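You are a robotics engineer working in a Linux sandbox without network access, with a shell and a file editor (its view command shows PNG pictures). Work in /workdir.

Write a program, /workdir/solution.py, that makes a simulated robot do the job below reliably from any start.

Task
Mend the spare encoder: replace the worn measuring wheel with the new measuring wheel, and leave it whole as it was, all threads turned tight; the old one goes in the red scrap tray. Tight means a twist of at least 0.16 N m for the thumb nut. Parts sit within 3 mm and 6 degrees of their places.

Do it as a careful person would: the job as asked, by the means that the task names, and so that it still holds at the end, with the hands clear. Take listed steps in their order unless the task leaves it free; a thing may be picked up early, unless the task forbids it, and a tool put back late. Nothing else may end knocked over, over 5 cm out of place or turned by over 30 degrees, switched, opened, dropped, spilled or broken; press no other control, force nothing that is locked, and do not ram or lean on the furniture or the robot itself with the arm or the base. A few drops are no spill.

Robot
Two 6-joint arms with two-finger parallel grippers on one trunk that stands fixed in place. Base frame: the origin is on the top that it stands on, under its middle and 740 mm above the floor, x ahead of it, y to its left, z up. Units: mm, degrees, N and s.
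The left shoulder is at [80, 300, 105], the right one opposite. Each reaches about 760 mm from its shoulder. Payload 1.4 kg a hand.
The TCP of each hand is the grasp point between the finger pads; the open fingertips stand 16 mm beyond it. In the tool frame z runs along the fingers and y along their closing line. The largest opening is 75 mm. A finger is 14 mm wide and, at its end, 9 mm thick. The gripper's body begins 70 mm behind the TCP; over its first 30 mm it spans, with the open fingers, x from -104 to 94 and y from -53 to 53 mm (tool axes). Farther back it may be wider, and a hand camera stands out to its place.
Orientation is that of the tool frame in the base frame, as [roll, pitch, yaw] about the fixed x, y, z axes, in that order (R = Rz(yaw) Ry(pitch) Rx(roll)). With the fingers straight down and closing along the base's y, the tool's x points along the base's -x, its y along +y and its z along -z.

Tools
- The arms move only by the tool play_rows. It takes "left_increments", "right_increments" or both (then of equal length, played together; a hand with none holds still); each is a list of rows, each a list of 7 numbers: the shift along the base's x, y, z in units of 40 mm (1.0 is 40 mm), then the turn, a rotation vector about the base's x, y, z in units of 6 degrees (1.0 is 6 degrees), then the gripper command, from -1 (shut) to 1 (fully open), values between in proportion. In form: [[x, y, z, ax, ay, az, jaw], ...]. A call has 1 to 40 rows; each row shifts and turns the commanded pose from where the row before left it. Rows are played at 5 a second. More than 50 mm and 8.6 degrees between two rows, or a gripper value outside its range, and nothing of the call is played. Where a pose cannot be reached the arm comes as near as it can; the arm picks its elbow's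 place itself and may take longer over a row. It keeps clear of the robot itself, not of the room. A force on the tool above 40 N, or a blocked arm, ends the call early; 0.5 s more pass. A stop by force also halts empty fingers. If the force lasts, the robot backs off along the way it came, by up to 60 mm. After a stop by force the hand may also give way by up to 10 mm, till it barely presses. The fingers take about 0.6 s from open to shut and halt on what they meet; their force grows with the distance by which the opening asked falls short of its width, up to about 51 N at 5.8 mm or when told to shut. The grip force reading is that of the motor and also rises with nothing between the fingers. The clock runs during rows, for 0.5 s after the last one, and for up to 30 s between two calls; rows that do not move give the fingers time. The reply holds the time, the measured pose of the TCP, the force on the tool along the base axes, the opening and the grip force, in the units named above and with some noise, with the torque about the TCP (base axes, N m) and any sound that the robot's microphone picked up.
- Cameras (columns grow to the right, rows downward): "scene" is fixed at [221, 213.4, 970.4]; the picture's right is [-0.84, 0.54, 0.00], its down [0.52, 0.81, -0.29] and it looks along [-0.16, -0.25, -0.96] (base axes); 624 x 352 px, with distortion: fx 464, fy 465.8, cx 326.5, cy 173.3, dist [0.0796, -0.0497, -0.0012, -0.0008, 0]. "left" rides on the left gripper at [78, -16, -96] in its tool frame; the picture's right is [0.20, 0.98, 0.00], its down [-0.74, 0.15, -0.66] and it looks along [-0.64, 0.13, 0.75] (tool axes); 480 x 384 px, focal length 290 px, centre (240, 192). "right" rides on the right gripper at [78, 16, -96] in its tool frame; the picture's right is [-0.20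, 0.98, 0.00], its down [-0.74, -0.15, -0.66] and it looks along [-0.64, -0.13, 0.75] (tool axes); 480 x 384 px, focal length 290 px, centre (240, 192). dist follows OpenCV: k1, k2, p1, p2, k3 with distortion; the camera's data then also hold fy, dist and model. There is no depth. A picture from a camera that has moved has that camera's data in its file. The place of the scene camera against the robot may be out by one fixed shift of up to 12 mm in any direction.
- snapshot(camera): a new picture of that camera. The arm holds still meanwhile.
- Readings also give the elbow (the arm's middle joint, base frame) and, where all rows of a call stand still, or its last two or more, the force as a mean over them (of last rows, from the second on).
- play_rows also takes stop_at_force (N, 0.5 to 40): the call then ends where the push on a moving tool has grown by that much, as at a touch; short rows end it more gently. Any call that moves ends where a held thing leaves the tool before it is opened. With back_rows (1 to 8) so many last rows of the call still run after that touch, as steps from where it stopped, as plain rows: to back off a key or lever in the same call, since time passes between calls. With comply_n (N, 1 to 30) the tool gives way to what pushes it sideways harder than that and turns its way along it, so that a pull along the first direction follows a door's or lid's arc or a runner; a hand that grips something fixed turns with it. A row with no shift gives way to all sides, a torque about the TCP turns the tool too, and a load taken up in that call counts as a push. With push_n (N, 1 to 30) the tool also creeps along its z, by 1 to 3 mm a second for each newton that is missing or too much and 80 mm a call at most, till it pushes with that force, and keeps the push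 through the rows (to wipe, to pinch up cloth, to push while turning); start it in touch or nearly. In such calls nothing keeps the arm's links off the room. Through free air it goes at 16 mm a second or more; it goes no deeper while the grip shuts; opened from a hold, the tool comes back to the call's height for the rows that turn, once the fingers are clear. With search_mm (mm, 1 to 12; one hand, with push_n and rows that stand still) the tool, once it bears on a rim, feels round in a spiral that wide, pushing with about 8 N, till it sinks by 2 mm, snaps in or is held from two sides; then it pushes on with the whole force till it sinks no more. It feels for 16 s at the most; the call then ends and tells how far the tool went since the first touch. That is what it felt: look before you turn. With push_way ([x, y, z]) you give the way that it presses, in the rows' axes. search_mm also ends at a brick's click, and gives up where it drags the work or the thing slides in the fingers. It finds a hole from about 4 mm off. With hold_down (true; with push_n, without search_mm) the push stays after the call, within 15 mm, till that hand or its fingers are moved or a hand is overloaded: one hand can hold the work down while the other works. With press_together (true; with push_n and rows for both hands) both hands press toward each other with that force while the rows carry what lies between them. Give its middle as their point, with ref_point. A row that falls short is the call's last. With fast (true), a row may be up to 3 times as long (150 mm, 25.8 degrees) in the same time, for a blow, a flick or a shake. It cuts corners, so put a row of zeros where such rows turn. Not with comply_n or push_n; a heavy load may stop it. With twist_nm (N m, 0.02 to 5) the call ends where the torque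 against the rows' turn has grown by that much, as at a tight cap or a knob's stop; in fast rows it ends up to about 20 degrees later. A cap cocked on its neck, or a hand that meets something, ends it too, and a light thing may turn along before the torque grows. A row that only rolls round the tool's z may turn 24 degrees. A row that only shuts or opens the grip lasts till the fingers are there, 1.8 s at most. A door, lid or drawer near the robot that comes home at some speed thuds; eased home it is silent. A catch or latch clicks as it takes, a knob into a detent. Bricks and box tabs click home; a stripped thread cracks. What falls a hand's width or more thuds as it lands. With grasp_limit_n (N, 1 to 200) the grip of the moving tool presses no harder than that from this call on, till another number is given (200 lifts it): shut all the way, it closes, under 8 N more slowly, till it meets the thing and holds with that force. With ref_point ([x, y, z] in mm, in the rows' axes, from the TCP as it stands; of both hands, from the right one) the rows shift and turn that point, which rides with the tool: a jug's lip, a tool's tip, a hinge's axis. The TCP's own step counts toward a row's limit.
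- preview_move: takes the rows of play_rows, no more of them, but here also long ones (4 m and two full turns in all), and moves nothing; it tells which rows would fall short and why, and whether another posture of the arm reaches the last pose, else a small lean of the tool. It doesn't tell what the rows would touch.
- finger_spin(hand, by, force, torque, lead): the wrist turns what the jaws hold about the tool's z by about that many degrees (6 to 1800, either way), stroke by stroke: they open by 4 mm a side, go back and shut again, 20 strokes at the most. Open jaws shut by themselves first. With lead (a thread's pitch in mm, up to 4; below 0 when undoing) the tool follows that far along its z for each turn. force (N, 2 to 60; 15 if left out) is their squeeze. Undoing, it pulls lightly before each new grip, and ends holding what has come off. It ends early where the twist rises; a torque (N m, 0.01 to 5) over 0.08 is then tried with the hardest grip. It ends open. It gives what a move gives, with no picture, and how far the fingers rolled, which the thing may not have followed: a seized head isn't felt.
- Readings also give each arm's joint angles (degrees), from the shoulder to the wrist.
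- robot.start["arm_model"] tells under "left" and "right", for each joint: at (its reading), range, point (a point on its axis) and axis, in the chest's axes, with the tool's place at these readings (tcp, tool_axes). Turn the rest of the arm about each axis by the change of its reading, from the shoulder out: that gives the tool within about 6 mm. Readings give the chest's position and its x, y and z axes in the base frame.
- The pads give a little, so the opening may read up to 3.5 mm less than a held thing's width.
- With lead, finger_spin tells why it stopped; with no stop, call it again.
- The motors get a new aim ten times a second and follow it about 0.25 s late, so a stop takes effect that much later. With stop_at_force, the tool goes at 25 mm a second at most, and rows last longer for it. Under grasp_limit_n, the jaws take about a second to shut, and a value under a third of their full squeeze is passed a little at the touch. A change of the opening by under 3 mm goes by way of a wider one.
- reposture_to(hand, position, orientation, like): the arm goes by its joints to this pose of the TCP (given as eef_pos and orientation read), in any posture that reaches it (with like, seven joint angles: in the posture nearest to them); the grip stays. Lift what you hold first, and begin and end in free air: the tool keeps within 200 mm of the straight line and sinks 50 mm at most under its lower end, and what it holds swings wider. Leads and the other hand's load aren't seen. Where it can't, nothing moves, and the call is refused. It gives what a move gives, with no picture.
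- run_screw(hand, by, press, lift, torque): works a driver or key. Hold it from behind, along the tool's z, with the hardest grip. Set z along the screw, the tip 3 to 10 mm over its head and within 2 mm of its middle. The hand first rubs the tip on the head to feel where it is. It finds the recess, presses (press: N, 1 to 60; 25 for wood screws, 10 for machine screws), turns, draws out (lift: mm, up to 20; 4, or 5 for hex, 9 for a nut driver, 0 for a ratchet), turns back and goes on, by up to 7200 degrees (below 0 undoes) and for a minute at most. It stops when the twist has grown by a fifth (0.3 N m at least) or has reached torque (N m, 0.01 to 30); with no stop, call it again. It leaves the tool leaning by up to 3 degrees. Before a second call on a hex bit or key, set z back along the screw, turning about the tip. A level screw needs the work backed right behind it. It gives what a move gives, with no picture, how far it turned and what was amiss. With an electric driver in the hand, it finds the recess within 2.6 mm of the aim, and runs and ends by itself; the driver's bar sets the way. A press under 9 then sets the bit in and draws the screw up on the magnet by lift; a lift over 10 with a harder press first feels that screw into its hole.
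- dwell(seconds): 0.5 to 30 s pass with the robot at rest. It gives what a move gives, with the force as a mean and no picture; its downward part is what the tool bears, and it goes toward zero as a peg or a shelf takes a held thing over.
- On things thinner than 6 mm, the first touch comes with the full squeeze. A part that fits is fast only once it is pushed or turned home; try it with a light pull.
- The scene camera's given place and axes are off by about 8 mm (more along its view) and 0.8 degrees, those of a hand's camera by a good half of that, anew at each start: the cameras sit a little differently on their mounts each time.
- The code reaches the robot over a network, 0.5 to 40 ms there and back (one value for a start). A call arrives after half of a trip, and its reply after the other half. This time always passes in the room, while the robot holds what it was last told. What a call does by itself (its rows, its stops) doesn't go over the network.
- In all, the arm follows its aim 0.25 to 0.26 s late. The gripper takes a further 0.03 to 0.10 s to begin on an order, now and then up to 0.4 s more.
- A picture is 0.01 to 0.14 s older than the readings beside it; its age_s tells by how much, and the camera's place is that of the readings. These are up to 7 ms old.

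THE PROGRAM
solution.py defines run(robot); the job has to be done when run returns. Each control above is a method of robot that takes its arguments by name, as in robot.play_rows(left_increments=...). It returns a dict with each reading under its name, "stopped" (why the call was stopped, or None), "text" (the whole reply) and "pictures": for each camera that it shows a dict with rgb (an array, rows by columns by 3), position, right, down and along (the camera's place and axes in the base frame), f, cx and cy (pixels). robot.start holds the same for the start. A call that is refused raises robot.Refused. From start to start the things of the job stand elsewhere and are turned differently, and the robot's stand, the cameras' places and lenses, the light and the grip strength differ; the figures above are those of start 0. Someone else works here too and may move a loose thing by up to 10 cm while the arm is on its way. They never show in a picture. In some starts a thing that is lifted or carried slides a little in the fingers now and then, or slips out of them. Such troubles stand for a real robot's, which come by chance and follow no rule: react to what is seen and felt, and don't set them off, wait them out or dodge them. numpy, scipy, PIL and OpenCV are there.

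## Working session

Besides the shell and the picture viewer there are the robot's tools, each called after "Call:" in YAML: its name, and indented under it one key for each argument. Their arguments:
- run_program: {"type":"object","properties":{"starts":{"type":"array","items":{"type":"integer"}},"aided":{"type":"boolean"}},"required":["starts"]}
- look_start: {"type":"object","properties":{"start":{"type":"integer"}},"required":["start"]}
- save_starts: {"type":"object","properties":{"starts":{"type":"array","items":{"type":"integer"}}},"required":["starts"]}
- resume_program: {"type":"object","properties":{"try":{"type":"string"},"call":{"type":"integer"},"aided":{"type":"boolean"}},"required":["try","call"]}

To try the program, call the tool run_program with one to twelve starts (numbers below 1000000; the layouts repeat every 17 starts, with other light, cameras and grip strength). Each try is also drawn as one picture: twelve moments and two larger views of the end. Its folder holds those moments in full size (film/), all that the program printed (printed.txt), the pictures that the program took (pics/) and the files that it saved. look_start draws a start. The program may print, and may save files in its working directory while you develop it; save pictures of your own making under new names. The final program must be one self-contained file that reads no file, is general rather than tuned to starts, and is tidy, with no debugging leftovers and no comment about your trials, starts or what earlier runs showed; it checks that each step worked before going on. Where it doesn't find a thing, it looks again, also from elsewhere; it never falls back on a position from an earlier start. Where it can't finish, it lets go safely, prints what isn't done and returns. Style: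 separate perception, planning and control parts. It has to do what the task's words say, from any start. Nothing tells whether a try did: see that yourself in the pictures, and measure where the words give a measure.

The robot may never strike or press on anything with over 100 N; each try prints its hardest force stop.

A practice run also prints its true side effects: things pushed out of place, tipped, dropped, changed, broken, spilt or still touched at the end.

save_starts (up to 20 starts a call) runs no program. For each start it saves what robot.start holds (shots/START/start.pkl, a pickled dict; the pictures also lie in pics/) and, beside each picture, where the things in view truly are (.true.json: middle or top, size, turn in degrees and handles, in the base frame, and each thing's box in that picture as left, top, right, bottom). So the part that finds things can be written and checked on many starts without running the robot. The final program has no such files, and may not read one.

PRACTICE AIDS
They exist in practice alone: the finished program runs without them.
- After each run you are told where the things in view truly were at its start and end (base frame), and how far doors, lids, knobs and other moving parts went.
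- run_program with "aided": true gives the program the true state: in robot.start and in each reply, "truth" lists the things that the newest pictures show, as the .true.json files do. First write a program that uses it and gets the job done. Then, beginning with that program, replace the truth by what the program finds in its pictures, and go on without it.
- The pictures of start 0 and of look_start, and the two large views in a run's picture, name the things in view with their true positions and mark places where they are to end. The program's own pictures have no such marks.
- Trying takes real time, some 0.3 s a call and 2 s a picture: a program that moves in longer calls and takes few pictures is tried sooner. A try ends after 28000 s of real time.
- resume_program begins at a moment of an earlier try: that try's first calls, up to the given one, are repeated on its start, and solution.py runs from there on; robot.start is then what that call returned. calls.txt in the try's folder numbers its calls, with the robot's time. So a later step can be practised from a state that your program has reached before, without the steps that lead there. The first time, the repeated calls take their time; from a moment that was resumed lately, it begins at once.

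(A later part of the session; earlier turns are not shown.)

```bash
cd /workdir; cat src/z_job.py
```

```text
# =====================================================================================
# The job
# =====================================================================================

TRIES = 12
STROKE, MOST_STROKES = 120.0, 32
SNUG_TWIST, FINAL_TWIST = 0.15, 0.4     # both beyond what the joints' friction shows


class Job:
    def __init__(self, robot):
        self.robot = robot
        self.hands = [Hand(robot, "left"), Hand(robot, "right")]
        self.hand = self.fitter = self.hands[0]     # the one at work, and the one that takes the encoder apart
        self.layout = Layout({hand.side: hand.foot for hand in self.hands}, self.hand.rest)
        self.backdrop = None                        # the scene at the start, less all that is loose
        self.attempt = 0                            # how often the present step has failed

    # ----- moving

    def hands_for(self, place, wanted=None):
        """The hands, the better placed one first; the one that is wanted has a head start."""
        return sorted(self.hands, key=lambda hand: length(place - hand.foot) - 220 * (hand is wanted))

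    def route(self, target, *onward):
        """A way to the target that the arm can follow, and on through the other poses, or None."""
        hand = self.hand
        for way in self.layout.routes(hand.side, hand.tool, target, hand.hang + hand.droop):
            verdict = hand.preview(*way, *onward)
            if "short" not in verdict:
                return way
            if onward and "no clear posture" in verdict:
                break
        return None

    def travel(self, way):
        hitch = self.hand.travel(way) if way else "no way found"
        if hitch:
            raise Retry(f"the {self.hand.side} arm did not get through ({hitch})")

    def go(self, target):
        self.travel(self.route(target))

    def go_to_rest(self):
        hand, rest = self.hand, nudged(self.hand.rest, self.layout.origin)
        if length(place_of(hand.tool) - place_of(rest)) > 30:
            while (way := self.route(rest)) is None and hand.trail:     # the only way out may be the way in
                hand.move(*(self.layout.passable(tool, hand.hang + hand.droop) for tool in reversed(hand.trail.pop())))
            self.travel(way)
        hand.trail.clear()

    def use(self, hand):
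        """Put this hand to work, with the other one out of its way."""
        if hand is not self.hand:
            self.go_to_rest()
            self.hand = hand

    def withdraw(self):
        """Rise clear of everything, letting go of whatever is fast."""
        hand = self.hand
        if hand.asked_opening == SHUT and not hand.load:
            hand.grip(opening_for(hand.opening))
        if not hand.rise(self.layout.safe_height(place_of(hand.tool), hand.hang), speed=40) and hand.load:
            if hand.carried[2, 3] < STUD_TOP and self.layout.from_axis(place_of(hand.carried)) < 10:
                hand.move(hand.tool)
                hand.release()
                self.withdraw()

    def natural_heading(self):
        """The hand's heading at the encoder; a step that is begun anew comes from another side."""
        return self.layout.outward(self.hand.side, self.layout.on_axis(0)) + (0, 15, -15)[self.attempt % 3]

    def hover(self, tools, height):
        """Go to above the first of these poses that the arm can work at, by way of its rest if need be.

        Returns that pose, or None.
        """
        for tool in tools[:40]:
            outward = 6 * direction(self.layout.outward(self.hand.side, place_of(tool)))
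            way = self.route(raised(tool, height), tool, nudged(tool, -outward), nudged(tool, outward), raised(tool, -6))
            if way:
                print("hover", self.hand.side, place_of(tool), "heading", round(wrapped(heading_of(tool) - bearing(outward))), "lean", round(lean_of(tool)), "rank", [t is tool for t in tools].index(True))  # DEBUG
                self.travel(way)
                return tool
        if tools and self.hand.trail:
            self.go_to_rest()
            return self.hover(tools, height)
        return None

    def hover_with_load(self, place, height):
        """Go to above a place; returns the tool's pose for laying the load down there."""
        hand = self.hand
        tool = self.hover(self.layout.put_downs(hand.side, hand.load, hand.hold, opening_for(hand.opening), place), height)
        if tool is None:
            raise Retry(f"the {hand.side} arm finds no way to lay the {hand.load.name} down")
        return tool

    # ----- looking

    def scene_view(self):
        picture = Picture(self.robot.snapshot(camera="scene")["pictures"]["scene"])
        picture.backdrop = self.backdrop
        for hand in self.hands:
            for points in hand.outlines():
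                picture.cover(carry(inverse(picture.stated_pose), points))
        return picture, picture.stated_pose

    def wide_views(self):
        """Pictures of the table with their cameras, from above and from the hands, as these turn to several sides."""
        self.go_to_rest()
        yield self.scene_view()
        for hand in [self.hand] if self.hand.load else self.hands:
            self.use(hand)
            yield hand.look(), hand.camera
            for swing in (0, 40, 80, 120):
                heading = -np.sign(hand.foot[1]) * swing
                lookout = tool_pose(self.layout.foot(hand.side) + 165 * direction(heading) + [0, 0, 135], heading)
                if self.route(lookout):
                    self.go(lookout)
                    yield hand.look(), hand.camera
                    yield self.scene_view()

    def spot(self, thing, picture, camera):
        """Where a picture shows a thing lying on the table, or None."""
        hand, layout = self.hand, self.layout
        for place, solids in layout.fixtures()[:None if picture.backdrop is None else 1]:
            cover_solids(picture, camera, place, solids)
        if hand.load:
            cover_solids(picture, camera, hand.carried, hand.load.solids)
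        view = TopView(picture, camera, thing.height / 2)
        place = view.spot(thing, layout.likelihood(thing, view.fixtures_show))
        print("spot", thing.name, place, round(view.best, 2))  # DEBUG
        return place

    def search(self, thing, *views):
        """Find a thing on the table, in these views or else in further ones."""
        for picture, camera in chain(views, self.wide_views()):
            place = self.spot(thing, picture, camera)
            if place is not None:
                self.layout.places[thing] = place
                return
        self.layout.ruled_out.clear()
        raise Retry(f"the {thing.name} is nowhere to be seen")

    def locate(self, part):
        """Find a part that is not where it was, on the spindle or on the table."""
        self.use(self.fitter)
        self.visit_encoder(part)
        if part not in self.layout.places:
            self.search(part)

    def calibrate(self, hand):
        """Find how the camera sits on a hand, against other backgrounds if need be."""
        picture = Picture(self.robot.start["pictures"][hand.side])
        for turn in (25, -25, 50):
            fit = find_mount(picture, hand.side, hand.opening)
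            print("mount", fit.share, difference(hand.mount, fit.pose))  # DEBUG
            if fit.share > 0.8:
                hand.mount = fit.pose
                return
            hand.move(nudged(hand.rest, turn=(0, 0, -np.sign(hand.foot[1]) * turn)))
            picture = hand.look(with_fingers=True)
        raise Trouble(f"the {hand.side} camera does not make out its own fingers")

    def survey(self):
        layout, first = self.layout, Picture(self.robot.start["pictures"]["scene"])
        layout.origin = TopView(first, first.stated_pose, 0).robot_place(layout.feet.values())
        for hand in self.hands:
            self.calibrate(hand)
            hand.learn(nudged(hand.reading, layout.origin))
        backdrop, overhead = self.scene_view()
        for picture, camera in self.wide_views():
            view = TopView(picture, camera, PLATE_TOP)
            plate = view.plate()
            if plate is not None:
                break
        else:
            raise Trouble("the encoder is nowhere to be seen")
        layout.settle_on(plate, view.room())
        print("encoder", place_of(plate), layout.origin)  # DEBUG
        self.fitter = min(self.hands, key=lambda hand: layout.from_axis(layout.foot(hand.side)))
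        for thing in (TRAY, NEW_WHEEL):
            self.search(thing, (picture, camera))
            cover_solids(backdrop, overhead, pose(layout.places[thing]), [(1.4 * thing.radius, 0, thing.height)])
        self.backdrop = backdrop

    def sight_load(self, picture):
        """Measure how the part sits in the fingers."""
        hand, part = self.hand, self.hand.load
        if abs(lean_of(stance_with(hand.hold))) < MOST_LEAN:
            fit = find_held(picture, hand.mount, part, hand.hold)
            print("held", part.name, round(fit.share, 2), fit.support, place_of(fit.pose), fit.pose[:2, 2] * 57.3)  # DEBUG
            if fit.share > 0.65:
                hand.hold = fit.pose
            if part.hex_bore:
                turned, contrast = find_bore(picture, hand.mount, hand.hold)
                print("bore in hand", round(difference(hand.hold, turned)[5], 1), round(contrast, 1))  # DEBUG
                if contrast > 14:
                    hand.hold = turned
        cover_solids(picture, hand.mount, hand.hold, part.solids)

    def sight_encoder(self, missing=None, least_support=40):
        """Correct the hand's pose by a look at the encoder, and see whether a missing part is on its spindle."""
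        hand, layout = self.hand, self.layout
        picture = hand.look()
        if hand.load:
            self.sight_load(picture)
        stacks = [layout.stack] + ([[(missing, missing.seat)]] if missing and missing.hex_bore and not layout.stack else [])
        fit = best_of(find_encoder(picture, hand.camera, layout.encoder, stack) for stack in stacks)
        if fit.share < 0.7 or fit.support < least_support:
            print("bad fix", round(fit.share, 2), fit.support)  # DEBUG
            raise Retry("the encoder was not made out")
        hand.learn(layout.encoder @ inverse(fit.pose) @ hand.tool)
        print("fix", hand.error, round(fit.share, 2), fit.support)  # DEBUG
        if missing:
            height = find_on_spindle(picture, hand.camera, layout.encoder, missing)
            if height is not None:
                layout.places[missing] = layout.on_axis(height)

    def visit_encoder(self, missing=None):
        """Look at the encoder from above, and once more if the hand proves to be far from there."""
        for least_support in (20, 40):
            self.go(tool_pose(self.layout.on_axis(160), self.natural_heading(), 12))
            believed = self.hand.tool
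            self.sight_encoder(missing, least_support)
            if length(difference(believed, self.hand.tool)[:2]) < 15:
                break

    def give_up_place(self, part, picture):
        """A part is not where it was thought to be; the picture may show it elsewhere."""
        self.layout.ruled_out.append(self.layout.places.pop(part))
        place = self.spot(part, picture, self.hand.camera)
        if place is not None:
            self.layout.places[part] = place
        raise Retry(f"the {part.name} is not where it was")

    def sight_on_table(self, part, expected, span):
        """Measure the pose of a loose part within span pixels of where it is expected."""
        picture, camera = self.hand.look(), self.hand.camera
        if is_upright(expected):
            fit, least_share = find_part(picture, camera, part, expected, (10, 10, 4, 1.5, 1.5), span), 0.6
        else:
            cover_solids(picture, camera, self.layout.encoder, encoder_solids(self.layout.stack))
            fit, least_share = find_outline(picture, camera, part, expected, span + 10), 0.42
        print("table", part.name, part.footing(fit.pose), round(tilt_of(fit.pose)), round(bearing(fit.pose[:3, 2])), round(fit.share, 2), round(fit.support))  # DEBUG
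        if fit.share < least_share:
            self.give_up_place(part, picture)
        self.layout.ruled_out.clear()
        self.layout.places[part] = part.footing(fit.pose)
        return picture, pose(place_of(fit.pose)) if is_upright(expected) else part.settled(fit.pose)

    def study(self, part):
        """Look from two sides at a part that may lie any way up; returns its pose, or None if it is out of reach."""
        hand, layout, views = self.hand, self.layout, []
        hand.asked_opening = FULL_OPENING
        for _ in range(4):
            place = layout.places[part]
            tools = [tool for tool in layout.grips(hand.side, part, pose(place))
                     if not views or abs(wrapped(heading_of(tool) - heading_of(hand.tool))) > 40]
            if len(views) == 2 or self.hover(tools, 2 * part.radius + 25) is None:
                break
            picture = hand.look()
            seen = self.spot(part, picture, hand.camera)
            if seen is not None and not views and length((seen - place)[:2]) < 80:
                layout.places[part] = seen
            if length(layout.places[part] - place) < 25:
                views.append((picture, hand.camera))
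        if not views:
            return None
        found = find_lying(views, part, layout.places[part])
        if found is None:
            self.give_up_place(part, views[-1][0])
        return part.settled(found)

    # ----- taking and putting

    def lower_round(self, part, grip, floor=-np.inf):
        """Bring the open fingers down round a part; by feel, if they must come close to what it lies on."""
        hand = self.hand
        hand.lower(grip, grip[2, 3] - 3.5 * (lowest_tip(grip) < floor + 3), step=6)
        miss = difference(hand.tool, grip)
        print("miss", miss, round(hand.surplus, 1))  # DEBUG
        hand.ease_off()
        if length(miss[:2]) > 4 or miss[2] < -4:
            raise Retry(f"the fingers did not get down to the {part.name}")

    def take_from_table(self, part, wanted):
        layout = self.layout
        for hand in self.hands_for(layout.places[part], wanted):
            self.use(hand)
            expected = self.study(part) if part in layout.tumbled else pose(layout.places[part])
            if expected is not None:
                hand.asked_opening = opening_for(part.width_when(expected))
                if (grip := self.hover(layout.grips(hand.side, part, expected), 50)) is not None:
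                    break
        else:
            layout.ruled_out.append(layout.places.pop(part))
            raise Retry(f"what looks like the {part.name} lies out of reach")
        picture, found = self.sight_on_table(part, expected, 50)
        flat = bearing(find_bore(picture, hand.camera, found)[0][:3, 0]) if part.hex_bore and is_upright(found) else None
        fallback = nudged(grip, part.middle(found) - part.middle(expected))
        grip = self.hover([*layout.grips(hand.side, part, found, flat)[:30], fallback], 40)
        if grip is None:
            raise Retry(f"the {hand.side} arm finds no way to the {part.name}")
        layout.failed_grips.append(grip)
        hand.lower(grip, grip[2, 3] + 17, step=12)
        shift = part.middle(self.sight_on_table(part, found, 14)[1]) - part.middle(found)
        grip, found = nudged(grip, shift), nudged(found, shift)
        if clearance(grip, hand.opening, layout.obstacles(part, part.footing(found))) < 6:
            hand.grip(part.width_when(found) + 9)
        self.lower_round(part, grip, part.lowest(found))
        del layout.places[part]
        layout.laid.discard(part)
        hand.grasp(part, found @ pose(turn=(0, 0, bearing(hand.tool[:3, 1] @ found[:3, :3]))))
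        layout.failed_grips.clear()
        hand.rise(grip[2, 3] + 20)
        self.sight_load(hand.look())

    def reach_for_seated(self, part, heading):
        hand, layout = self.hand, self.layout
        hand.asked_opening = opening_for(part.grip_width)
        self.visit_encoder()
        grip = tool_at(layout.places[part], heading, stance_for(part, part.grip_lean))
        hand.move(raised(grip, layout.safe_height(place_of(grip), FINGER_REACH) - grip[2, 3]))
        hand.lower(grip, grip[2, 3] + 18, step=12)
        self.sight_encoder()
        self.lower_round(part, grip)
        return grip

    def lift_off(self, part):
        hand, layout = self.hand, self.layout
        self.reach_for_seated(part, square_heading(self.natural_heading(), layout.shaft_flat))
        hand.grasp(part, pose(layout.places.pop(part), (0, 0, layout.shaft_flat)))
        self.lift_clear()

    def lift_clear(self):
        hand = self.hand
        if not hand.rise(STUD_TOP + 6 + hand.hang, speed=30):
            raise Retry(f"the {hand.load.name} does not come off the spindle")

    def take(self, part, hand):
        """Get a part into this hand, in the grip that suits the work on the encoder."""
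        if self.layout.on_spindle(part):
            self.use(hand)
            return self.unscrew() if part is NUT else self.lift_off(part)
        for _ in range(6):
            self.take_from_table(part, hand)
            if self.hand is hand and self.grip_is_true():
                return None
            self.lay_aside(hand)
        raise Retry(f"the {part.name} does not sit well in the fingers")

    def grip_is_true(self):
        hand, stance = self.hand, stance_with(self.hand.hold)
        if hand.load is WORN_WHEEL:
            return abs(wrapped(lean_of(stance), 180)) < 25
        askew = difference(stance_for(hand.load, hand.load.grip_lean), stance)
        return length(askew[3:]) < 10 and length(askew[:3]) < 7

    def set_down(self, tool):
        """Lower the load at this pose of the tool until it is borne, and let go; returns the load's pose."""
        hand, part, layout = self.hand, self.hand.load, self.layout
        hand.lower(tool, tool[2, 3] + 20, step=15)
        if not hand.lower(tool, tool[2, 3] - 15, step=5):
            raise Retry(f"nothing bears the {part.name}")
        laid = hand.carried
        print("set down", part.footing(laid), round(tilt_of(laid)))  # DEBUG
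        layout.places[part] = part.footing(laid) * [1, 1, 0]
        layout.tumbled = layout.tumbled | {part} if tilt_of(laid) > 15 else layout.tumbled - {part}
        hand.ease_off()
        hand.release()
        layout.laid.add(part)
        hand.rise(hand.height + 30)
        return laid

    def lay_aside(self, next_hand):
        """Lay what is held on the table, where that hand can take it."""
        self.set_down(self.hover_with_load(self.layout.parking_place(self.hand.side, next_hand.side), 30))

    def put_in_tray(self):
        hand, part, layout = self.hand, self.hand.load, self.layout
        for _ in range(5):
            expected = layout.places[TRAY]
            tool = self.hover_with_load(expected + [0, 0, TRAY.floor], 85)
            picture = hand.look()
            self.sight_load(picture)
            self.search(TRAY, (picture, hand.camera))
            if length(layout.places[TRAY] - expected) < 12 and length((place_of(hand.tool) - expected)[:2]) < 40:
                way_up = pose(turn=(180 * (tilt_of(self.set_down(nudged(tool, layout.places[TRAY] - expected))) > 90), 0, 0))
                picture, _ = self.sight_on_table(part, part.set_on(layout.places[part] + [0, 0, TRAY.floor], way_up), 30)
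                return self.search(TRAY, (picture, hand.camera))
        raise Retry("the tray's place stays uncertain")

    # ----- work on the spindle

    def pose_on_axis(self, height, heading):
        """The tool's pose, near this heading, that holds the load upright on the encoder's axis."""
        hand = self.hand
        angle = heading - heading_of(hand.tool) + bearing(hand.carried[:3, 0])
        if hand.load.hex_bore:
            angle += wrapped(self.layout.shaft_flat - angle, 60)
        return pose(self.layout.on_axis(height), (0, 0, angle)) @ inverse(hand.hold)

    def bring_over_stud(self, heading):
        """Line the load up just above the stud; returns the tool's pose there."""
        hand = self.hand
        self.go(self.pose_on_axis(STUD_TOP + 12 + hand.droop, heading))
        for _ in range(2):
            self.sight_encoder()
            if not self.grip_is_true():
                raise Retry(f"the {hand.load.name} has slid in the fingers")
            line = self.pose_on_axis(STUD_TOP + 5, heading_of(hand.tool))
            hand.lower(line, line[2, 3], step=4)
        print("miss", difference(hand.tool, line))  # DEBUG
        hand.settle(line, 1.2, 1.5)
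        return line

    def slide_on(self):
        hand, part = self.hand, self.hand.load
        line, gaps = self.bring_over_stud(self.natural_heading()), []
        for _ in range(8):
            hand.lower(line, part.seat + hand.hang - 6, gain=0.5)
            gaps.append(hand.carried[2, 3] - part.seat)
            print("gap", round(gaps[-1], 1), difference(hand.tool, line))  # DEBUG
            stalled = sum(gap < gaps[-1] + 1 for gap in gaps[:-1])
            if stalled > 2 or self.layout.from_axis(place_of(hand.carried)) > 7:
                break
            if gaps[-1] < (4.5 if stalled else 1.5):
                return self.let_go_on_spindle(part)
            if stalled == 2 and part.hex_bore and hand.carried[2, 3] < SHAFT_TOP + 4:
                hand.roll_till_it_sinks()
                line = nudged(line, turn=(0, 0, heading_of(hand.tool) - heading_of(line)), pivot=self.layout.on_axis(0))
            else:
                hand.wiggle(3, 5, 1.5)
        raise Retry(f"the {part.name} does not go down the spindle")

    def let_go_on_spindle(self, part):
        if self.hand.load:
            self.hand.release()
        self.withdraw()
        self.layout.places.pop(part, None)
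        self.visit_encoder(part)
        if not self.layout.seated(part):
            raise Retry(f"the {part.name} does not sit in its place")

    def unscrew(self):
        hand = self.hand
        grip = self.reach_for_seated(NUT, self.natural_heading() - STROKE / 2)
        hand.grip(SHUT)
        lead = difference(grip, hand.aim)
        del self.layout.places[NUT]
        for _ in range(MOST_STROKES):
            hand.move(*hand.turning(STROKE))
            if hand.comes_up():
                hand.load, hand.hold = NUT, inverse(stance_for(NUT, NUT.grip_lean))
                return self.lift_clear()
            grip = raised(grip, PITCH * STROKE / 360)
            lead = hand.regrip(grip, lead, opening_for(NUT.grip_width))
        raise Retry("the thumb nut does not come off")

    def start_thread(self, heading):
        """Press the nut on the stud and turn it until a light pull no longer lifts it."""
        hand = self.hand
        for _ in range(4):
            line = self.bring_over_stud(heading)
            hand.lower(line, NUT.seat + hand.hang, step=3, gain=0.4)
            print("nut at", place_of(hand.carried) - self.layout.on_axis(0))  # DEBUG
            hand.move(*hand.turning(-STROKE))
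            print("nut at", place_of(hand.carried) - self.layout.on_axis(0))  # DEBUG
            hand.relax()
            if not hand.comes_up():
                hand.load = None
                return
            self.lift_clear()
        raise Retry("the thumb nut does not take the thread")

    def screw_on(self):
        hand, heading = self.hand, self.natural_heading() + STROKE / 2
        self.start_thread(heading)
        stance = stance_for(NUT, NUT.grip_lean)
        grip, lead = tool_at(self.layout.on_axis(THREAD_START), heading, stance), np.zeros(6)
        for stroke in range(MOST_STROKES):
            lead = hand.regrip(grip, lead, opening_for(NUT.grip_width))
            if hand.move(*hand.turning(-STROKE), twist_nm=SNUG_TWIST):
                hand.regrip(nudged(grip, turn=(0, 0, -40)), lead, opening_for(NUT.grip_width))
                before = heading_of(hand.tool)  # DEBUG
                hitch = hand.move(*hand.turning(-70, 2), twist_nm=FINAL_TWIST)
                print("final", stroke, hitch, before - heading_of(hand.tool))  # DEBUG
                if hitch and "torque" in hitch:
                    return self.let_go_on_spindle(NUT)
            grip = raised(grip, -min(PITCH * STROKE / 360, grip[2, 3] - NUT.seat - stance[2, 3]))
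        raise Retry("the thumb nut does not come tight")

    # ----- the steps, each of which can begin from wherever its part is

    def take_off(self, part):
        if self.layout.from_axis(self.layout.places[part]) < 80:
            self.take(part, self.fitter)
            self.lay_aside(self.fitter)

    def scrap(self, part):
        """A part that has fallen into the tray is set down in it properly, if it can be got hold of."""
        if not self.layout.in_tray(part) or (part not in self.layout.laid and self.attempt < 5):
            self.take(part, self.hands_for(self.layout.places[TRAY])[0])
            self.put_in_tray()
        if not self.layout.in_tray(part):
            raise Retry(f"the {part.name} is not in the tray")

    def fit(self, part):
        if not self.layout.seated(part):
            self.take(part, self.fitter)
            self.slide_on()

    def fasten(self, part):
        self.take(part, self.fitter)
        self.screw_on()

    def free_hand(self):
        self.withdraw()
        if self.hand.load:
            self.lay_aside(self.fitter)

    def persist(self, step, part):
        for self.attempt in range(TRIES):
            try:
                if self.attempt:
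                    self.free_hand()
                if self.attempt > 1:
                    self.go_to_rest()
                if part not in self.layout.places:
                    self.locate(part)
                return step(part)
            except Retry as reason:
                print(f"Setback: {reason}.")
                self.layout.tumbled.add(part)
        raise Trouble(f"it failed {TRIES} times")

    def put_down_here(self):
        hand = self.hand
        if hand.load:
            self.set_down(raised(hand.tool, -hand.load.lowest(hand.carried)))

    def clear_off(self):
        """Leave the hands empty and away from the work, as far as that can be done."""
        for action in (self.free_hand, self.go_to_rest, self.put_down_here, self.go_to_rest):
            try:
                action()
            except (Retry, Trouble, self.robot.Refused) as reason:
                print(f"The {self.hand.side} hand could not be cleared: {reason}.")


def run(robot):
    job = Job(robot)
    steps = [("take off", job.take_off, NUT), ("take off", job.take_off, WASHER), ("scrap", job.scrap, WORN_WHEEL),
             ("fit", job.fit, NEW_WHEEL), ("refit", job.fit, WASHER), ("tighten", job.fasten, NUT)]
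    try:
        job.survey()
        while steps:
            job.persist(*steps[0][1:])
            steps.pop(0)
    except (Retry, Trouble, robot.Refused) as reason:
        print(f"Stopped: {reason}.  Not done:", "; ".join(f"{verb} the {part.name}" for verb, _, part in steps))
    job.clear_off()
    if not steps:
        print("Done: the new wheel is on, the thumb nut is tight and the worn wheel is in the tray.")
```

```bash
cd /workdir; cat src/e_planning.py
```

```text
# =====================================================================================
# Planning: grips, routes and places to lay things down
# =====================================================================================

FULL_OPENING, SHUT = 75.0, 0.0
LOW_TRAVEL = 45.0                       # least height of the fingertips or the load on the way
LEAST_GAP, AMPLE_GAP = -15.0, 20.0      # as the generous balls below measure it
MOST_LEAN = 45.0
OTHER_LEANS = (-10.0, 22.0, 38.0)       # for places near an arm's foot, far from it, or beside something tall
PACES = ((1, 1), (0.4, 1), (2.5, 1), (1, 0.3), (1, 3), (0.4, 3), (2.5, 0.3))    # of swing and roll: early under 1

# Balls (x, y, z, radius) that fill a finger, y counted from its pad, and one half of the gripper, camera and wrist.
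FINGER_BALLS = [(0, 3, 8, 8), (-4, -1, -18, 12), (-25, -1, -25, 10), (-2, 8, -36, 10), (-30, -4, -50, 25)]
GRIPPER_BALLS = [(-80, 28, -90, 25), (-52, 0, -90, 25), (-25, 28, -90, 25),
                 (-45, 0, -150, 35), (-100, 0, -165, 45), (-45, 0, -240, 60), (78, 12, -96, 22)]
BODY_CORNERS = list(product((-104, 94), (-53, 53), (-70,)))


def opening_for(width):
    return min(width + 16, FULL_OPENING)


def lowest_tip(tool, opening=0.0):
    return carry(tool, list(product((-7, 7), (-opening / 2, opening / 2), (FINGER_REACH,))))[:, 2].min()


def pads_at(height, lean):
    """The tool's pose, at heading 0, with the middle of its pads at this height over the origin."""
    return tool_pose((0, 0, height), 0, lean) @ pose((0, 0, -PAD_MIDDLE))


def stance_for(part, lean):
    """The tool's pose, at heading 0, for holding an upright part whose underside is at the origin."""
    return pads_at(part.tip_height - lowest_tip(pads_at(0, lean)), lean)


def stance_with(hold):
    """The tool's pose, at heading 0, that keeps a held part upright at the origin."""
    return pose(turn=(0, 0, -heading_of(inverse(hold)))) @ inverse(hold)


def tool_at(place, heading, stance):
    return pose(place, (0, 0, heading)) @ stance


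def square_heading(heading, flat):
    """The nearest heading at which the pads lie parallel to a hexagon with a flat facing this way."""
    return heading + wrapped(flat - 90 - heading, 60)


def upright_grips(part, place, natural, flat=None):
    """(cost, tool) for taking an upright part.  A wheel sits best with the pads parallel to a flat of its bore."""
    for lean, turn in product((part.grip_lean, *OTHER_LEANS), range(-120, 121, 15)):
        heading = turn + (natural if flat is None else square_heading(natural, flat))
        askew = 0 if flat is None else abs(square_heading(heading, flat) - heading)
        cost = 0 if lean == part.grip_lean else max(11, 0.35 * lean)
        yield cost + 0.3 * askew, tool_at(place, heading, stance_for(part, lean))


def tumbled_grips(part, found):
    """(cost, tool) for taking a part that has any pose, so that it can be turned the right way up."""
    width, tilt, (_, foot, top) = part.width_when(found), tilt_of(found), max(part.solids)
    across = direction(bearing(found[:3, 2]) + 90) @ found[:3, :3]
    level = found @ pose(turn=(0, 0, bearing(across) - 90))         # the same pose with its y level
    floor = part.lowest(found)
    for lean in part.grip_lean + np.arange(-185, 175, 5.0):
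        if abs(abs(lean) - tilt) > MOST_LEAN or tilt < 45 < abs(lean):
            continue
        stance = stance_for(part, lean) if tilt < 45 else pads_at((foot + top) / 2, lean)
        to_turn = abs(wrapped(lean, 180) if part.either_way_up else lean)
        cost = 0.4 * max(0, to_turn - (10 if part.either_way_up else part.tipping_angle)) + 4 * (lean != part.grip_lean)
        for roll in range(0, 360, 15):
            tool = level @ pose(turn=(0, 0, roll)) @ stance
            tool = raised(tool, max(0, floor + 1.3 - lowest_tip(tool, width)))
            slope, sway = 180 - tilt_of(tool), abs(np.degrees(np.arcsin(tool[2, 1])))
            if slope <= MOST_LEAN and sway < 12:
                yield cost + 0.1 * slope + 0.4 * sway, tool


def lay_down_poses(part, hold, place, natural):
    """(cost, tool) for laying down what is held, as nearly upright as the hand can turn it."""
    upright = stance_with(hold)
    wanted = wrapped(lean_of(upright), 180) if part.either_way_up else lean_of(upright)
    for lean in {float(np.clip(wanted, -limit, limit)) for limit in (MOST_LEAN, 40, 35, 25, 10)}:
        attitude = nudged(upright, turn=(0, lean_of(upright) - lean, 0)) @ hold
        stance = part.set_on(np.zeros(3), attitude) @ inverse(hold)
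        for turn in range(-105, 106, 15):
            yield 0.5 * abs(wanted - lean), tool_at(place, natural + turn, stance)


def gripper_balls(tool, opening=FULL_OPENING):
    """The centres and radii of balls that fill the hand."""
    half = np.vstack([np.add(FINGER_BALLS, (0, opening / 2, 0, 0)), GRIPPER_BALLS])
    balls = np.vstack([half, half * [1, -1, 1, 1]])
    return carry(tool, balls[:, :3]), balls[:, 3]


def extent_of(tool):
    """How far the hand stands out ahead and to its side of the origin."""
    centres, radii = gripper_balls(tool)
    return (centres[:, :2] * [1, np.sign(tool[1, 3])] + radii[:, None]).max(0)


def clearance(tool, opening, obstacles):
    """The least gap between the hand and upright cylinders (x, y, radius, top)."""
    centres, radii = gripper_balls(tool, opening)
    beside = np.linalg.norm(centres[:, None, :2] - obstacles[:, :2], axis=-1) - obstacles[:, 2]
    above = centres[:, None, 2] - obstacles[:, 3]
    gaps = np.where((beside > 0) & (above > 0), np.hypot(beside, above), np.maximum(beside, above))
    return float((gaps - radii[:, None]).min())


class Layout:
    """What is known about where things are, in the frame in which the encoder was first seen."""

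    def __init__(self, feet, rest):
        self.feet, self.origin = feet, np.zeros(3)      # the arms' feet in the base frame, and that frame's place
        self.bounds = extent_of(rest) + (30, 50)        # the room is known to be free only as far as the hands rest
        self.encoder, self.room = None, None
        self.places = {}
        self.ruled_out = []                             # places where a thing was sought in vain
        self.tumbled = set()                            # parts that may not be upright
        self.laid = set()                               # parts that lie where a hand has set them down
        self.failed_grips = []

    def settle_on(self, encoder, room):
        self.encoder, self.room = encoder, room
        self.places = {part: self.on_axis(part.seat) for part in (WORN_WHEEL, WASHER, NUT)}

    def foot(self, side):
        return self.feet[side] + self.origin

    def outward(self, side, place):
        """The heading at which an arm reaches a place most naturally."""
        return bearing(place - self.foot(side))

    def on_axis(self, height):
        return place_of(self.encoder) + [0, 0, height]

    def from_axis(self, places):
        return np.linalg.norm(np.asarray(places)[..., :2] - self.encoder[:2, 3], axis=-1)

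    @property
    def shaft_flat(self):
        return bearing(self.encoder[:3, 1])

    def on_spindle(self, part):
        return part in self.places and self.from_axis(self.places[part]) < 6

    def seated(self, part):
        return self.on_spindle(part) and self.places[part][2] < part.seat + 3

    def in_tray(self, part):
        return length((self.places[part] - self.places[TRAY])[:2]) < TRAY.radius - part.radius + 5

    @property
    def stack(self):
        """The parts on the spindle with their heights, the lowest first."""
        return sorted(((part, place[2]) for part, place in self.places.items() if self.on_spindle(part)),
                      key=lambda pair: pair[1])

    def likelihood(self, thing, fixtures_show):
        """How much a patch of the thing's colour counts in each cell of a top view: little by the robot's fixtures."""
        def distance(place):
            return np.linalg.norm(cells - place[:2], axis=-1)

        cells = TopView.GRID
        offsets = cells - self.origin[:2]
        weight = 1.0 * (np.abs(offsets) < self.bounds - 45).all(-1) * (offsets[..., 0] > -50) * (self.from_axis(cells) > 40)
        if fixtures_show:
            weight *= np.interp(distance(self.origin), (45, 70), (0, 1)) * np.interp(offsets[..., 0], (-45, -20), (0.5, 1))
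            for side in self.feet:
                beyond = np.maximum(np.abs(cells - self.foot(side)[:2]) - FOOT_PLATE_HALF, 0)
                weight *= np.interp(np.linalg.norm(beyond, axis=-1), (0, 22), (0.33, 1))
        if thing is not TRAY:
            for place in self.ruled_out:
                weight *= distance(place) > 20
            for other, place in self.places.items():
                weight *= other in (TRAY, thing) or distance(place) > max(other.radius, 20)
        return weight

    def fixtures(self):
        """(pose, solids) of what stands on the table for good."""
        return [(self.encoder, encoder_solids(self.stack)), (pose(self.origin), TRUNK_SOLIDS),
                *((pose(self.foot(side)), FOOT_SOLIDS) for side in self.feet)]

    def encoder_cylinders(self):
        return [(*self.encoder[:2, 3], radius, top) for radius, _, top in encoder_solids(self.stack)]

    def obstacles(self, part, place):
        """Upright cylinders (x, y, radius, top) to keep off when holding a part at this place."""
        rows = [(*self.origin[:2], 40, 1000), (*self.encoder[:2, 3], PLATE_HALF[1], PLATE_TOP), *self.encoder_cylinders()]
        rows += [(*carry(self.encoder, (*screw, 0))[:2], 10, PLATE_TOP + 3) for screw in PLATE_SCREWS]
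        for side in self.feet:
            x, y, _ = self.foot(side)
            end = y - np.sign(y) * (FOOT_PLATE_HALF[1] - 12)
            rows += [(x, y, 60, 160), (x, y - 65 * np.sign(y), 38, 70), (x - 22, end, 14, 70), (x + 22, end, 14, 70)]
        rows += [(*spot[:2], thing.radius, spot[2] + thing.height) for thing, spot in self.places.items()
                 if thing is not part and length((spot - place)[:2]) > thing.radius]
        return np.array(rows)

    def overreach(self, tool):
        """The shift by which the hand stands outside the free room."""
        ahead, aside = np.maximum(extent_of(nudged(tool, -self.origin)) - self.bounds, 0)
        return np.array([ahead, aside * np.sign(tool[1, 3]), 0])

    def ranked(self, side, part, place, opening, options):
        """Those of the (cost, tool) options for a part at this place that are safe, the best first."""
        natural, obstacles, merits = self.outward(side, place), self.obstacles(part, place), []
        for cost, tool in options:
            roll = abs(wrapped(heading_of(tool) - natural))
            if roll > 110 or self.overreach(tool).any() or carry(tool, BODY_CORNERS)[:, 2].min() < min(place[2], 0) + 4:
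                continue
            gap = min(clearance(tool, opening, obstacles), AMPLE_GAP)
            inward = -np.degrees(np.arcsin(tool[:3, 2] @ direction(natural)))      # the wrist hardly bends that way
            misses = (difference(tool, failed) for failed in self.failed_grips)
            cost += 12 * sum(length(miss[:3]) < 30 and length(miss[3:]) < 25 for miss in misses)
            if gap > LEAST_GAP:
                merits.append((gap - cost - 0.05 * roll - max(0, inward - 10), tool))
        return [tool for _, tool in sorted(merits, key=lambda entry: -entry[0])]

    def grips(self, side, part, found, flat=None):
        """Tool poses for taking a part that has this pose."""
        place = part.footing(found)
        natural = self.outward(side, place)
        options = upright_grips(part, place_of(found), natural, flat) if is_upright(found) else tumbled_grips(part, found)
        return self.ranked(side, part, place, opening_for(part.width_when(found)), options)

    def put_downs(self, side, part, hold, opening, place):
        """Tool poses for laying a held part down at this place."""
        return self.ranked(side, part, place, opening, lay_down_poses(part, hold, place, self.outward(side, place)))

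    def safe_height(self, place, hang):
        """Height at which a TCP with something hanging this far below it passes over a place."""
        if self.encoder is None:
            return hang + NUT.seat + NUT.height + 12
        top = max(top for _, _, top in encoder_solids(self.stack))
        return hang + float(np.interp(self.from_axis(place), (75, 145), (top + 12, LOW_TRAVEL)))

    def passable(self, tool, hang):
        """The pose drawn back and raised as far as it takes to pass everything."""
        tool = nudged(tool, -self.overreach(tool))
        tool = raised(tool, max(0, self.safe_height(place_of(tool), hang) - tool[2, 3]))
        while self.encoder is not None and clearance(tool, FULL_OPENING, np.array(self.encoder_cylinders())) < 8:
            tool = raised(tool, 8)
        return tool

    def routes(self, side, start, target, hang):
        """Ways up from the start, round the arm's foot and down to the target, the most direct first."""
        def polar(tool):
            out, heading = place_of(tool) - foot, heading_of(tool)
            lean = difference(pose(), inverse(tool_pose((0, 0, 0), heading)) @ tool)[3:]
            return np.r_[length(out[:2]), bearing(out), wrapped(heading - bearing(out)), tool[2, 3], lean]

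        foot = self.foot(side)
        first, last = polar(start), polar(target)
        count = min(30, 2 + int(max(length(place_of(target) - place_of(start)) / 25, abs(last[2] - first[2]) / 15,
                                    length(last[4:] - first[4:]) / 15)))
        lean_paces = (4 if start[2, 3] > target[2, 3] else 0.25, 0)     # low down the wrist is freest
        for lean_pace, (swing_pace, roll_pace) in product(lean_paces, PACES):
            poses = []
            for share in np.linspace(0, 1, count):
                paces = np.array([1, swing_pace, roll_pace, 1, *[lean_pace] * 3])
                radius, swing, roll, height, *lean = first + (last - first) * share ** paces
                tool = tool_pose(foot + radius * direction(swing) + [0, 0, height], swing + roll) @ pose(turn=lean)
                poses.append(self.passable(tool, hang))
            yield poses + [target]

    def parking_place(self, *sides):
        """A bare place out in front of the robot, not far from the encoder, that these arms reach."""
        cells = TopView.GRID
        reaches = np.array([np.linalg.norm(cells - self.foot(side)[:2], axis=-1) for side in sides])
        room = np.min([self.room] + [np.linalg.norm(cells - spot[:2], axis=-1) - 1.4 * thing.radius
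                                     for thing, spot in self.places.items()], axis=0)
        usable = (reaches.min(0) > 210) & (reaches.max(0) < 450) & (self.from_axis(cells) > 135) & (room > 35)
        usable &= (cells[..., 0] > self.origin[0] + 170) & (cells[..., 0] < self.origin[0] + self.bounds[0] - 160)
        if not usable.any():
            raise Trouble("there is no room to lay a part down")
        merit = np.where(usable, 3 * np.minimum(room, 65) - self.from_axis(cells) - 0.3 * reaches.max(0), -np.inf)
        return np.r_[cells[np.unravel_index(merit.argmax(), merit.shape)], 0.0]
```

```bash
cd /workdir; cat src/a_geometry.py src/b_edges.py
```

```text
"""Replace the measuring wheel of the spare encoder.

The arms' readings are only roughly true, so every close move is aimed by the hand's own camera:
models of the fingers, the encoder and the loose parts are fitted to the edges in its pictures.

Parts: geometry, perception, planning, control, the job.  Units: mm, degrees, N, N m.
"""
from dataclasses import dataclass, replace
from itertools import chain, product

import cv2
import numpy as np
from scipy.ndimage import map_coordinates
from scipy.spatial.transform import Rotation


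class Trouble(Exception):
    """A step did not work and cannot be put right."""


class Retry(Exception):
    """A step did not work, but may when begun anew."""


# =====================================================================================
# Geometry: poses are 4 x 4 matrices
# =====================================================================================

def pose(position=(0, 0, 0), turn=(0, 0, 0)):
    """Pose from a position and a rotation vector."""
    matrix = np.eye(4)
    matrix[:3, :3] = Rotation.from_rotvec(np.asarray(turn, float), degrees=True).as_matrix()
    matrix[:3, 3] = position
    return matrix


def pose_from_axes(position, x, y, z):
    matrix = pose(position)
    matrix[:3, :3] = Rotation.from_matrix(np.array([x, y, z], float).T).as_matrix()
    return matrix


def inverse(matrix):
    return np.linalg.inv(matrix)


def carry(matrix, points):
    return np.asarray(points, float) @ matrix[:3, :3].T + matrix[:3, 3]


def place_of(matrix):
    return matrix[:3, 3].copy()


def difference(start, end):
    """Shift and rotation vector, both in the outer axes, that lead from one pose to another."""
    turn = Rotation.from_matrix(end[:3, :3] @ start[:3, :3].T).as_rotvec(degrees=True)
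    return np.r_[end[:3, 3] - start[:3, 3], turn]


def nudged(matrix, shift=(0, 0, 0), turn=(0, 0, 0), pivot=None):
    """The pose turned about a pivot (its own origin by default) and shifted, in the outer axes."""
    pivot = place_of(matrix) if pivot is None else np.asarray(pivot, float)
    return pose(pivot + shift, turn) @ pose(-pivot) @ matrix


def raised(matrix, height):
    return nudged(matrix, (0, 0, height))


def tool_pose(position, heading, lean=0.0):
    """Fingers down, the camera looking towards the heading; a lean swings the tips that way."""
    return pose(position, (0, 0, heading)) @ pose(turn=(0, 180 - lean, 0))


def bearing(vector):
    return float(np.degrees(np.arctan2(vector[1], vector[0])))


def direction(angle):
    angle = np.radians(angle)
    return np.stack([np.cos(angle), np.sin(angle), np.zeros_like(angle)], -1)


def heading_of(tool):
    return wrapped(bearing(tool[:3, 1]) - 90)


def lean_of(tool):
    return float(np.degrees(np.arctan2(tool[:3, 2] @ direction(heading_of(tool)), -tool[2, 2])))


def tilt_of(matrix):
    return float(np.degrees(np.arccos(np.clip(matrix[2, 2], -1, 1))))


def is_upright(matrix):
    return tilt_of(matrix) < 7


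def wrapped(angle, period=360.0):
    return (angle + period / 2) % period - period / 2


def length(vector):
    return float(np.linalg.norm(vector))


# =====================================================================================
# Perception: pictures, and fitting a model's edges to them
# =====================================================================================

class Picture:
    """An undistorted picture with the channels in which edges are sought."""

    def __init__(self, data):
        self.focal = np.array([data["f"], data.get("fy", data["f"])], float)
        self.centre = np.array([data["cx"], data["cy"]], float) - 0.5
        self.stated_pose = pose_from_axes(data["position"], data["right"], data["down"], data["along"])
        rgb = np.ascontiguousarray(data["rgb"], np.uint8)
        if data.get("dist") is not None:
            lens = np.diag([*self.focal, 1.0])
            lens[:2, 2] = self.centre
            rgb = cv2.undistort(rgb, lens, np.asarray(data["dist"], float))
        self.rgb = rgb.astype(np.float32)
        self.size = np.array(rgb.shape[1::-1])
        grey = self.rgb.mean(2)
        red, green, blue = self.rgb.transpose(2, 0, 1)
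        self.channels = {"light": 2.5 * grey / np.percentile(grey, 75), "shade": np.log(grey + 10),
                         "blue": 2 * np.log((blue + 8) / (red + 8)), "gold": 2 * (green - blue) / (grey + 10)}
        self.covered = np.zeros(grey.shape, bool)
        self.backdrop = None        # an earlier picture from the same place
        self._slopes = {}

    def project(self, points):
        """Pixels of points given in the camera's frame."""
        return points[..., :2] / np.maximum(points[..., 2:], 1.0) * self.focal + self.centre

    def shows(self, pixels):
        inside = ((pixels > 3) & (pixels < self.size - 4)).all(-1)
        column, row = np.moveaxis(np.clip(pixels, 0, self.size - 1).astype(int), -1, 0)
        return inside & ~self.covered[row, column]

    def cover(self, points, margin=4):
        """Mark as hidden the convex outline of points given in the camera's frame."""
        if points[:, 2].max() < 30:
            return
        mask = np.zeros(self.covered.shape, np.uint8)
        hull = cv2.convexHull(np.clip(self.project(points), -2000, 2000).round().astype(np.int32))
        cv2.fillConvexPoly(mask, hull, 1)
        cv2.polylines(mask, [hull], True, 1, 2 * margin)
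        self.covered |= mask > 0

    def sample(self, channel, pixels):
        return map_coordinates(self.channels[channel], [pixels[..., 1], pixels[..., 0]], order=1, mode="nearest")

    def slopes(self, channel, blur):
        """How a blurred channel rises to the right and downwards."""
        if (channel, blur) not in self._slopes:
            smooth = cv2.GaussianBlur(self.channels[channel], (0, 0), blur)
            self._slopes[channel, blur] = np.gradient(smooth)[::-1]
        return self._slopes[channel, blur]


@dataclass
class Edge:
    """Points on a model's edge.  The channel rises (sign 1), falls (-1) or just changes (0) outwards."""
    points: np.ndarray
    along: np.ndarray
    outward: np.ndarray
    channel: str
    sign: int

    def only(self, keep):
        return Edge(self.points[keep], self.along[keep], self.outward[keep], self.channel, self.sign)

    def in_picture(self, picture, in_camera):
        """The points' pixels and the edge's outward normals there."""
        pixels, ahead, outside = (picture.project(carry(in_camera, self.points + 0.1 * step))
                                  for step in (0, self.along, self.outward))
        normals = (ahead - pixels)[:, ::-1] * [1, -1]
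        normals /= np.linalg.norm(normals, axis=1, keepdims=True) + 1e-12
        return pixels, normals * np.sign(((outside - pixels) * normals).sum(1, keepdims=True))


def line_edge(start, end, outward, count, channel, sign, trim=0.1):
    start, end = np.asarray(start, float), np.asarray(end, float)
    points = start + np.linspace(trim, 1 - trim, count)[:, None] * (end - start)
    along = np.tile((end - start) / length(end - start), (count, 1))
    return Edge(points, along, np.tile(np.asarray(outward, float), (count, 1)), channel, sign)


def ring_edge(eye, radius, height, side, channel, sign, count=48, middle=(0, 0)):
    """A level circle: its "near" or "far" half as seen from the eye, or "all" of it."""
    angles = np.arange(count) * 360 / count
    outward = direction(angles)
    edge = Edge(outward * radius + [*middle, height], direction(angles + 90), outward, channel, sign)
    facing = outward[:, :2] @ (eye[:2] - middle) - radius
    return edge.only({"near": facing > 0, "far": facing <= 0, "all": np.ones(count, bool)}[side])


def outline_edges(eye, radius, foot, top, channel, sign):
    """The outline of an upright cylinder, wherever the eye is."""
    edges = []
    for height, facing in ((top, 1), (foot, -1)):
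        side = "far" if (eye[2] - height) * facing > 0 else "near"
        edges.append(ring_edge(eye, radius, height, side, channel, sign, int(1.5 * radius) + 16))
        edges[-1].outward[:, 2] = facing
    if length(eye[:2]) > radius:
        grazing = np.degrees(np.arccos(radius / length(eye[:2])))
        for outward in direction(bearing(eye) + np.array([-grazing, grazing])):
            ends = [radius * outward + [0, 0, height] for height in (foot, top)]
            edges.append(line_edge(*ends, outward, 3, channel, sign, 0.2))
    return edges


def behind_cylinders(points, eye, cylinders, margin=1.5):
    """Which points are hidden by upright cylinders (radius, foot, top) on the z axis, their own apart."""
    sight = eye - points
    closest = -(points[:, :2] * sight[:, :2]).sum(1) / (sight[:, :2] ** 2).sum(1)
    spread = np.linalg.norm(points[:, :2], axis=1)
    hidden = np.zeros(len(points), bool)
    for radius, foot, top in cylinders:
        enter, leave = np.sort([(level - points[:, 2]) / (sight[:, 2] + 1e-9) for level in (foot, top)], axis=0).clip(0)
        nearest = points[:, :2] + np.clip(closest, enter, leave)[:, None] * sight[:, :2]
        own = (spread < radius + margin) & (points[:, 2] > foot - 1) & (points[:, 2] < top + 1)
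        hidden |= ~own & (leave * np.abs(sight[:, 2]) > 1) & (np.linalg.norm(nearest, axis=1) < radius + margin)
    return hidden


def cylinder_points(radius, foot, top):
    ring = direction(np.arange(0, 360, 15.0)) * radius
    return np.vstack([ring + [0, 0, foot], ring + [0, 0, top]])


def strongest_steps(picture, edge, pixels, normals, reach):
    """Along each normal: the offset and the strength of the best step of the edge's kind."""
    offsets = np.arange(-reach - 1.5, reach + 1.51, 0.5)
    line = pixels[:, None] + offsets[:, None] * normals[:, None]
    sideways = (normals[:, ::-1] * [1, -1])[:, None]
    profile = np.mean([picture.sample(edge.channel, line + k * sideways) for k in (-1, 0, 1)], 0)
    slope = (profile[:, 4:] + profile[:, 3:-1] - profile[:, 1:-3] - profile[:, :-4]) / 2
    slope = slope * edge.sign if edge.sign else np.abs(slope)
    before, here, after, offsets = slope[:, :-2], slope[:, 1:-1], slope[:, 2:], offsets[3:-3]
    merit = here * (here >= before) * (here >= after) * np.exp(-0.5 * (offsets / reach) ** 2)
    best = np.arange(len(pixels)), merit.argmax(1)
    bend = np.minimum(before[best] - 2 * here[best] + after[best], -1e-6)
    return offsets[best[1]] + 0.25 * (before[best] - after[best]) / bend, np.where(merit[best] > 0, here[best], 0)


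@dataclass
class Fit:
    """A fitted pose, the share of the visible model points that lie on an edge, and their number."""
    pose: np.ndarray
    share: float
    support: float


def visible_edges(picture, model, in_camera):
    """(edge, pixels, normals) for what the picture can show of a model."""
    found = []
    for edge in model(place_of(inverse(in_camera))):
        pixels, normals = edge.in_picture(picture, in_camera)
        keep = picture.shows(pixels)
        if keep.any():
            found.append((edge.only(keep), pixels[keep], normals[keep]))
    return found


def fit_model(picture, camera, model, start, doubt, reaches=(8, 5, 3, 2, 1.5), expected=None, pivot=None):
    """Pose of a model (a function from the eye's place to edges) that lays it on the picture's edges.

    All poses share one frame.  The doubt says, for each shift and each turn about the pivot,
    how far the model may be from where it is expected.
    """
    expected = start if expected is None else expected
    pivot = place_of(expected) if pivot is None else pivot
    to_camera, stiffness = inverse(camera), 1 / np.asarray(doubt, float) ** 2
    state = difference(pose(pivot), start @ inverse(expected) @ pose(pivot))

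    def placed(change):
        return nudged(expected, change[:3], change[3:], pivot)

    misses, shown = np.zeros(0), 0
    for reach in reaches:
        matches, shown = [np.zeros((0, 7))], 0
        for edge, pixels, normals in visible_edges(picture, model, to_camera @ placed(state)):
            offsets, strengths = strongest_steps(picture, edge, pixels, normals, reach)
            matches.append(np.c_[edge.points, pixels + normals * offsets[:, None], normals][strengths > 0.08])
            shown += len(pixels)
        points, targets, normals = np.split(np.vstack(matches), [3, 5], axis=1)

        def gaps(change):
            return ((picture.project(carry(to_camera @ placed(change), points)) - targets) * normals).sum(1)

        misses = gaps(state)
        slopes = np.stack([(gaps(state + 0.01 * step) - misses) / 0.01 for step in np.eye(6)], 1)
        scale, step = reach / 4, np.zeros(6)
        for _ in range(6):
            weights = 1 / (scale ** 2 + (misses + slopes @ step) ** 2) / 2
            normal_matrix = slopes.T @ (slopes * weights[:, None]) + np.diag(stiffness)
            step = -np.linalg.solve(normal_matrix, slopes.T @ (weights * misses) + stiffness * state)
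        state = state + step
        misses = gaps(state)
    support = int((np.abs(misses) < 0.7).sum())
    return Fit(placed(state), support / max(shown, 1), support)


def agreement(picture, camera, model, place, tolerance, full_step):
    """For each visible point of a model, from 0 to 1, how clearly an edge runs there."""
    steps = [strongest_steps(picture, *seen, 2.5 * tolerance)
             for seen in visible_edges(picture, model, inverse(camera) @ place)]
    return np.concatenate([np.zeros(0)] + [np.minimum(strength / full_step, 1) * np.exp(-(offset / tolerance) ** 2)
                                           for offset, strength in steps])


def swing_onto_edges(picture, camera, model, start, span, blur=2.5):
    """The model swung about the camera, by up to span pixels, to where its edges answer best."""
    shifts = np.stack(np.meshgrid(*[np.arange(-span, span + 1, 2)] * 2), -1).reshape(-1, 1, 2)
    score = -2e-4 * (shifts[:, 0] ** 2).sum(1) / span
    seen = visible_edges(picture, model, inverse(camera) @ start)
    if not seen:
        return start
    for edge, pixels, normals in seen:
        column, row = np.moveaxis(np.clip(pixels + shifts, 0, picture.size - 1).round().astype(int), -1, 0)
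        right, down = picture.slopes(edge.channel, blur)
        slope = right[row, column] * normals[:, 0] + down[row, column] * normals[:, 1]
        slope = slope * edge.sign if edge.sign else np.abs(slope) / 2
        score = score + (np.tanh(slope / 0.08) * picture.shows(pixels + shifts)).sum(1)
    middle = np.vstack([pixels for _, pixels, _ in seen]).mean(0)
    old, new = (camera[:3, :3] @ np.r_[(pixel - picture.centre) / picture.focal, 1]
                for pixel in (middle, middle + shifts[score.argmax(), 0]))
    turn = np.degrees(np.cross(old, new) / length(old) / length(new))
    return nudged(start, turn=turn, pivot=place_of(camera))
```

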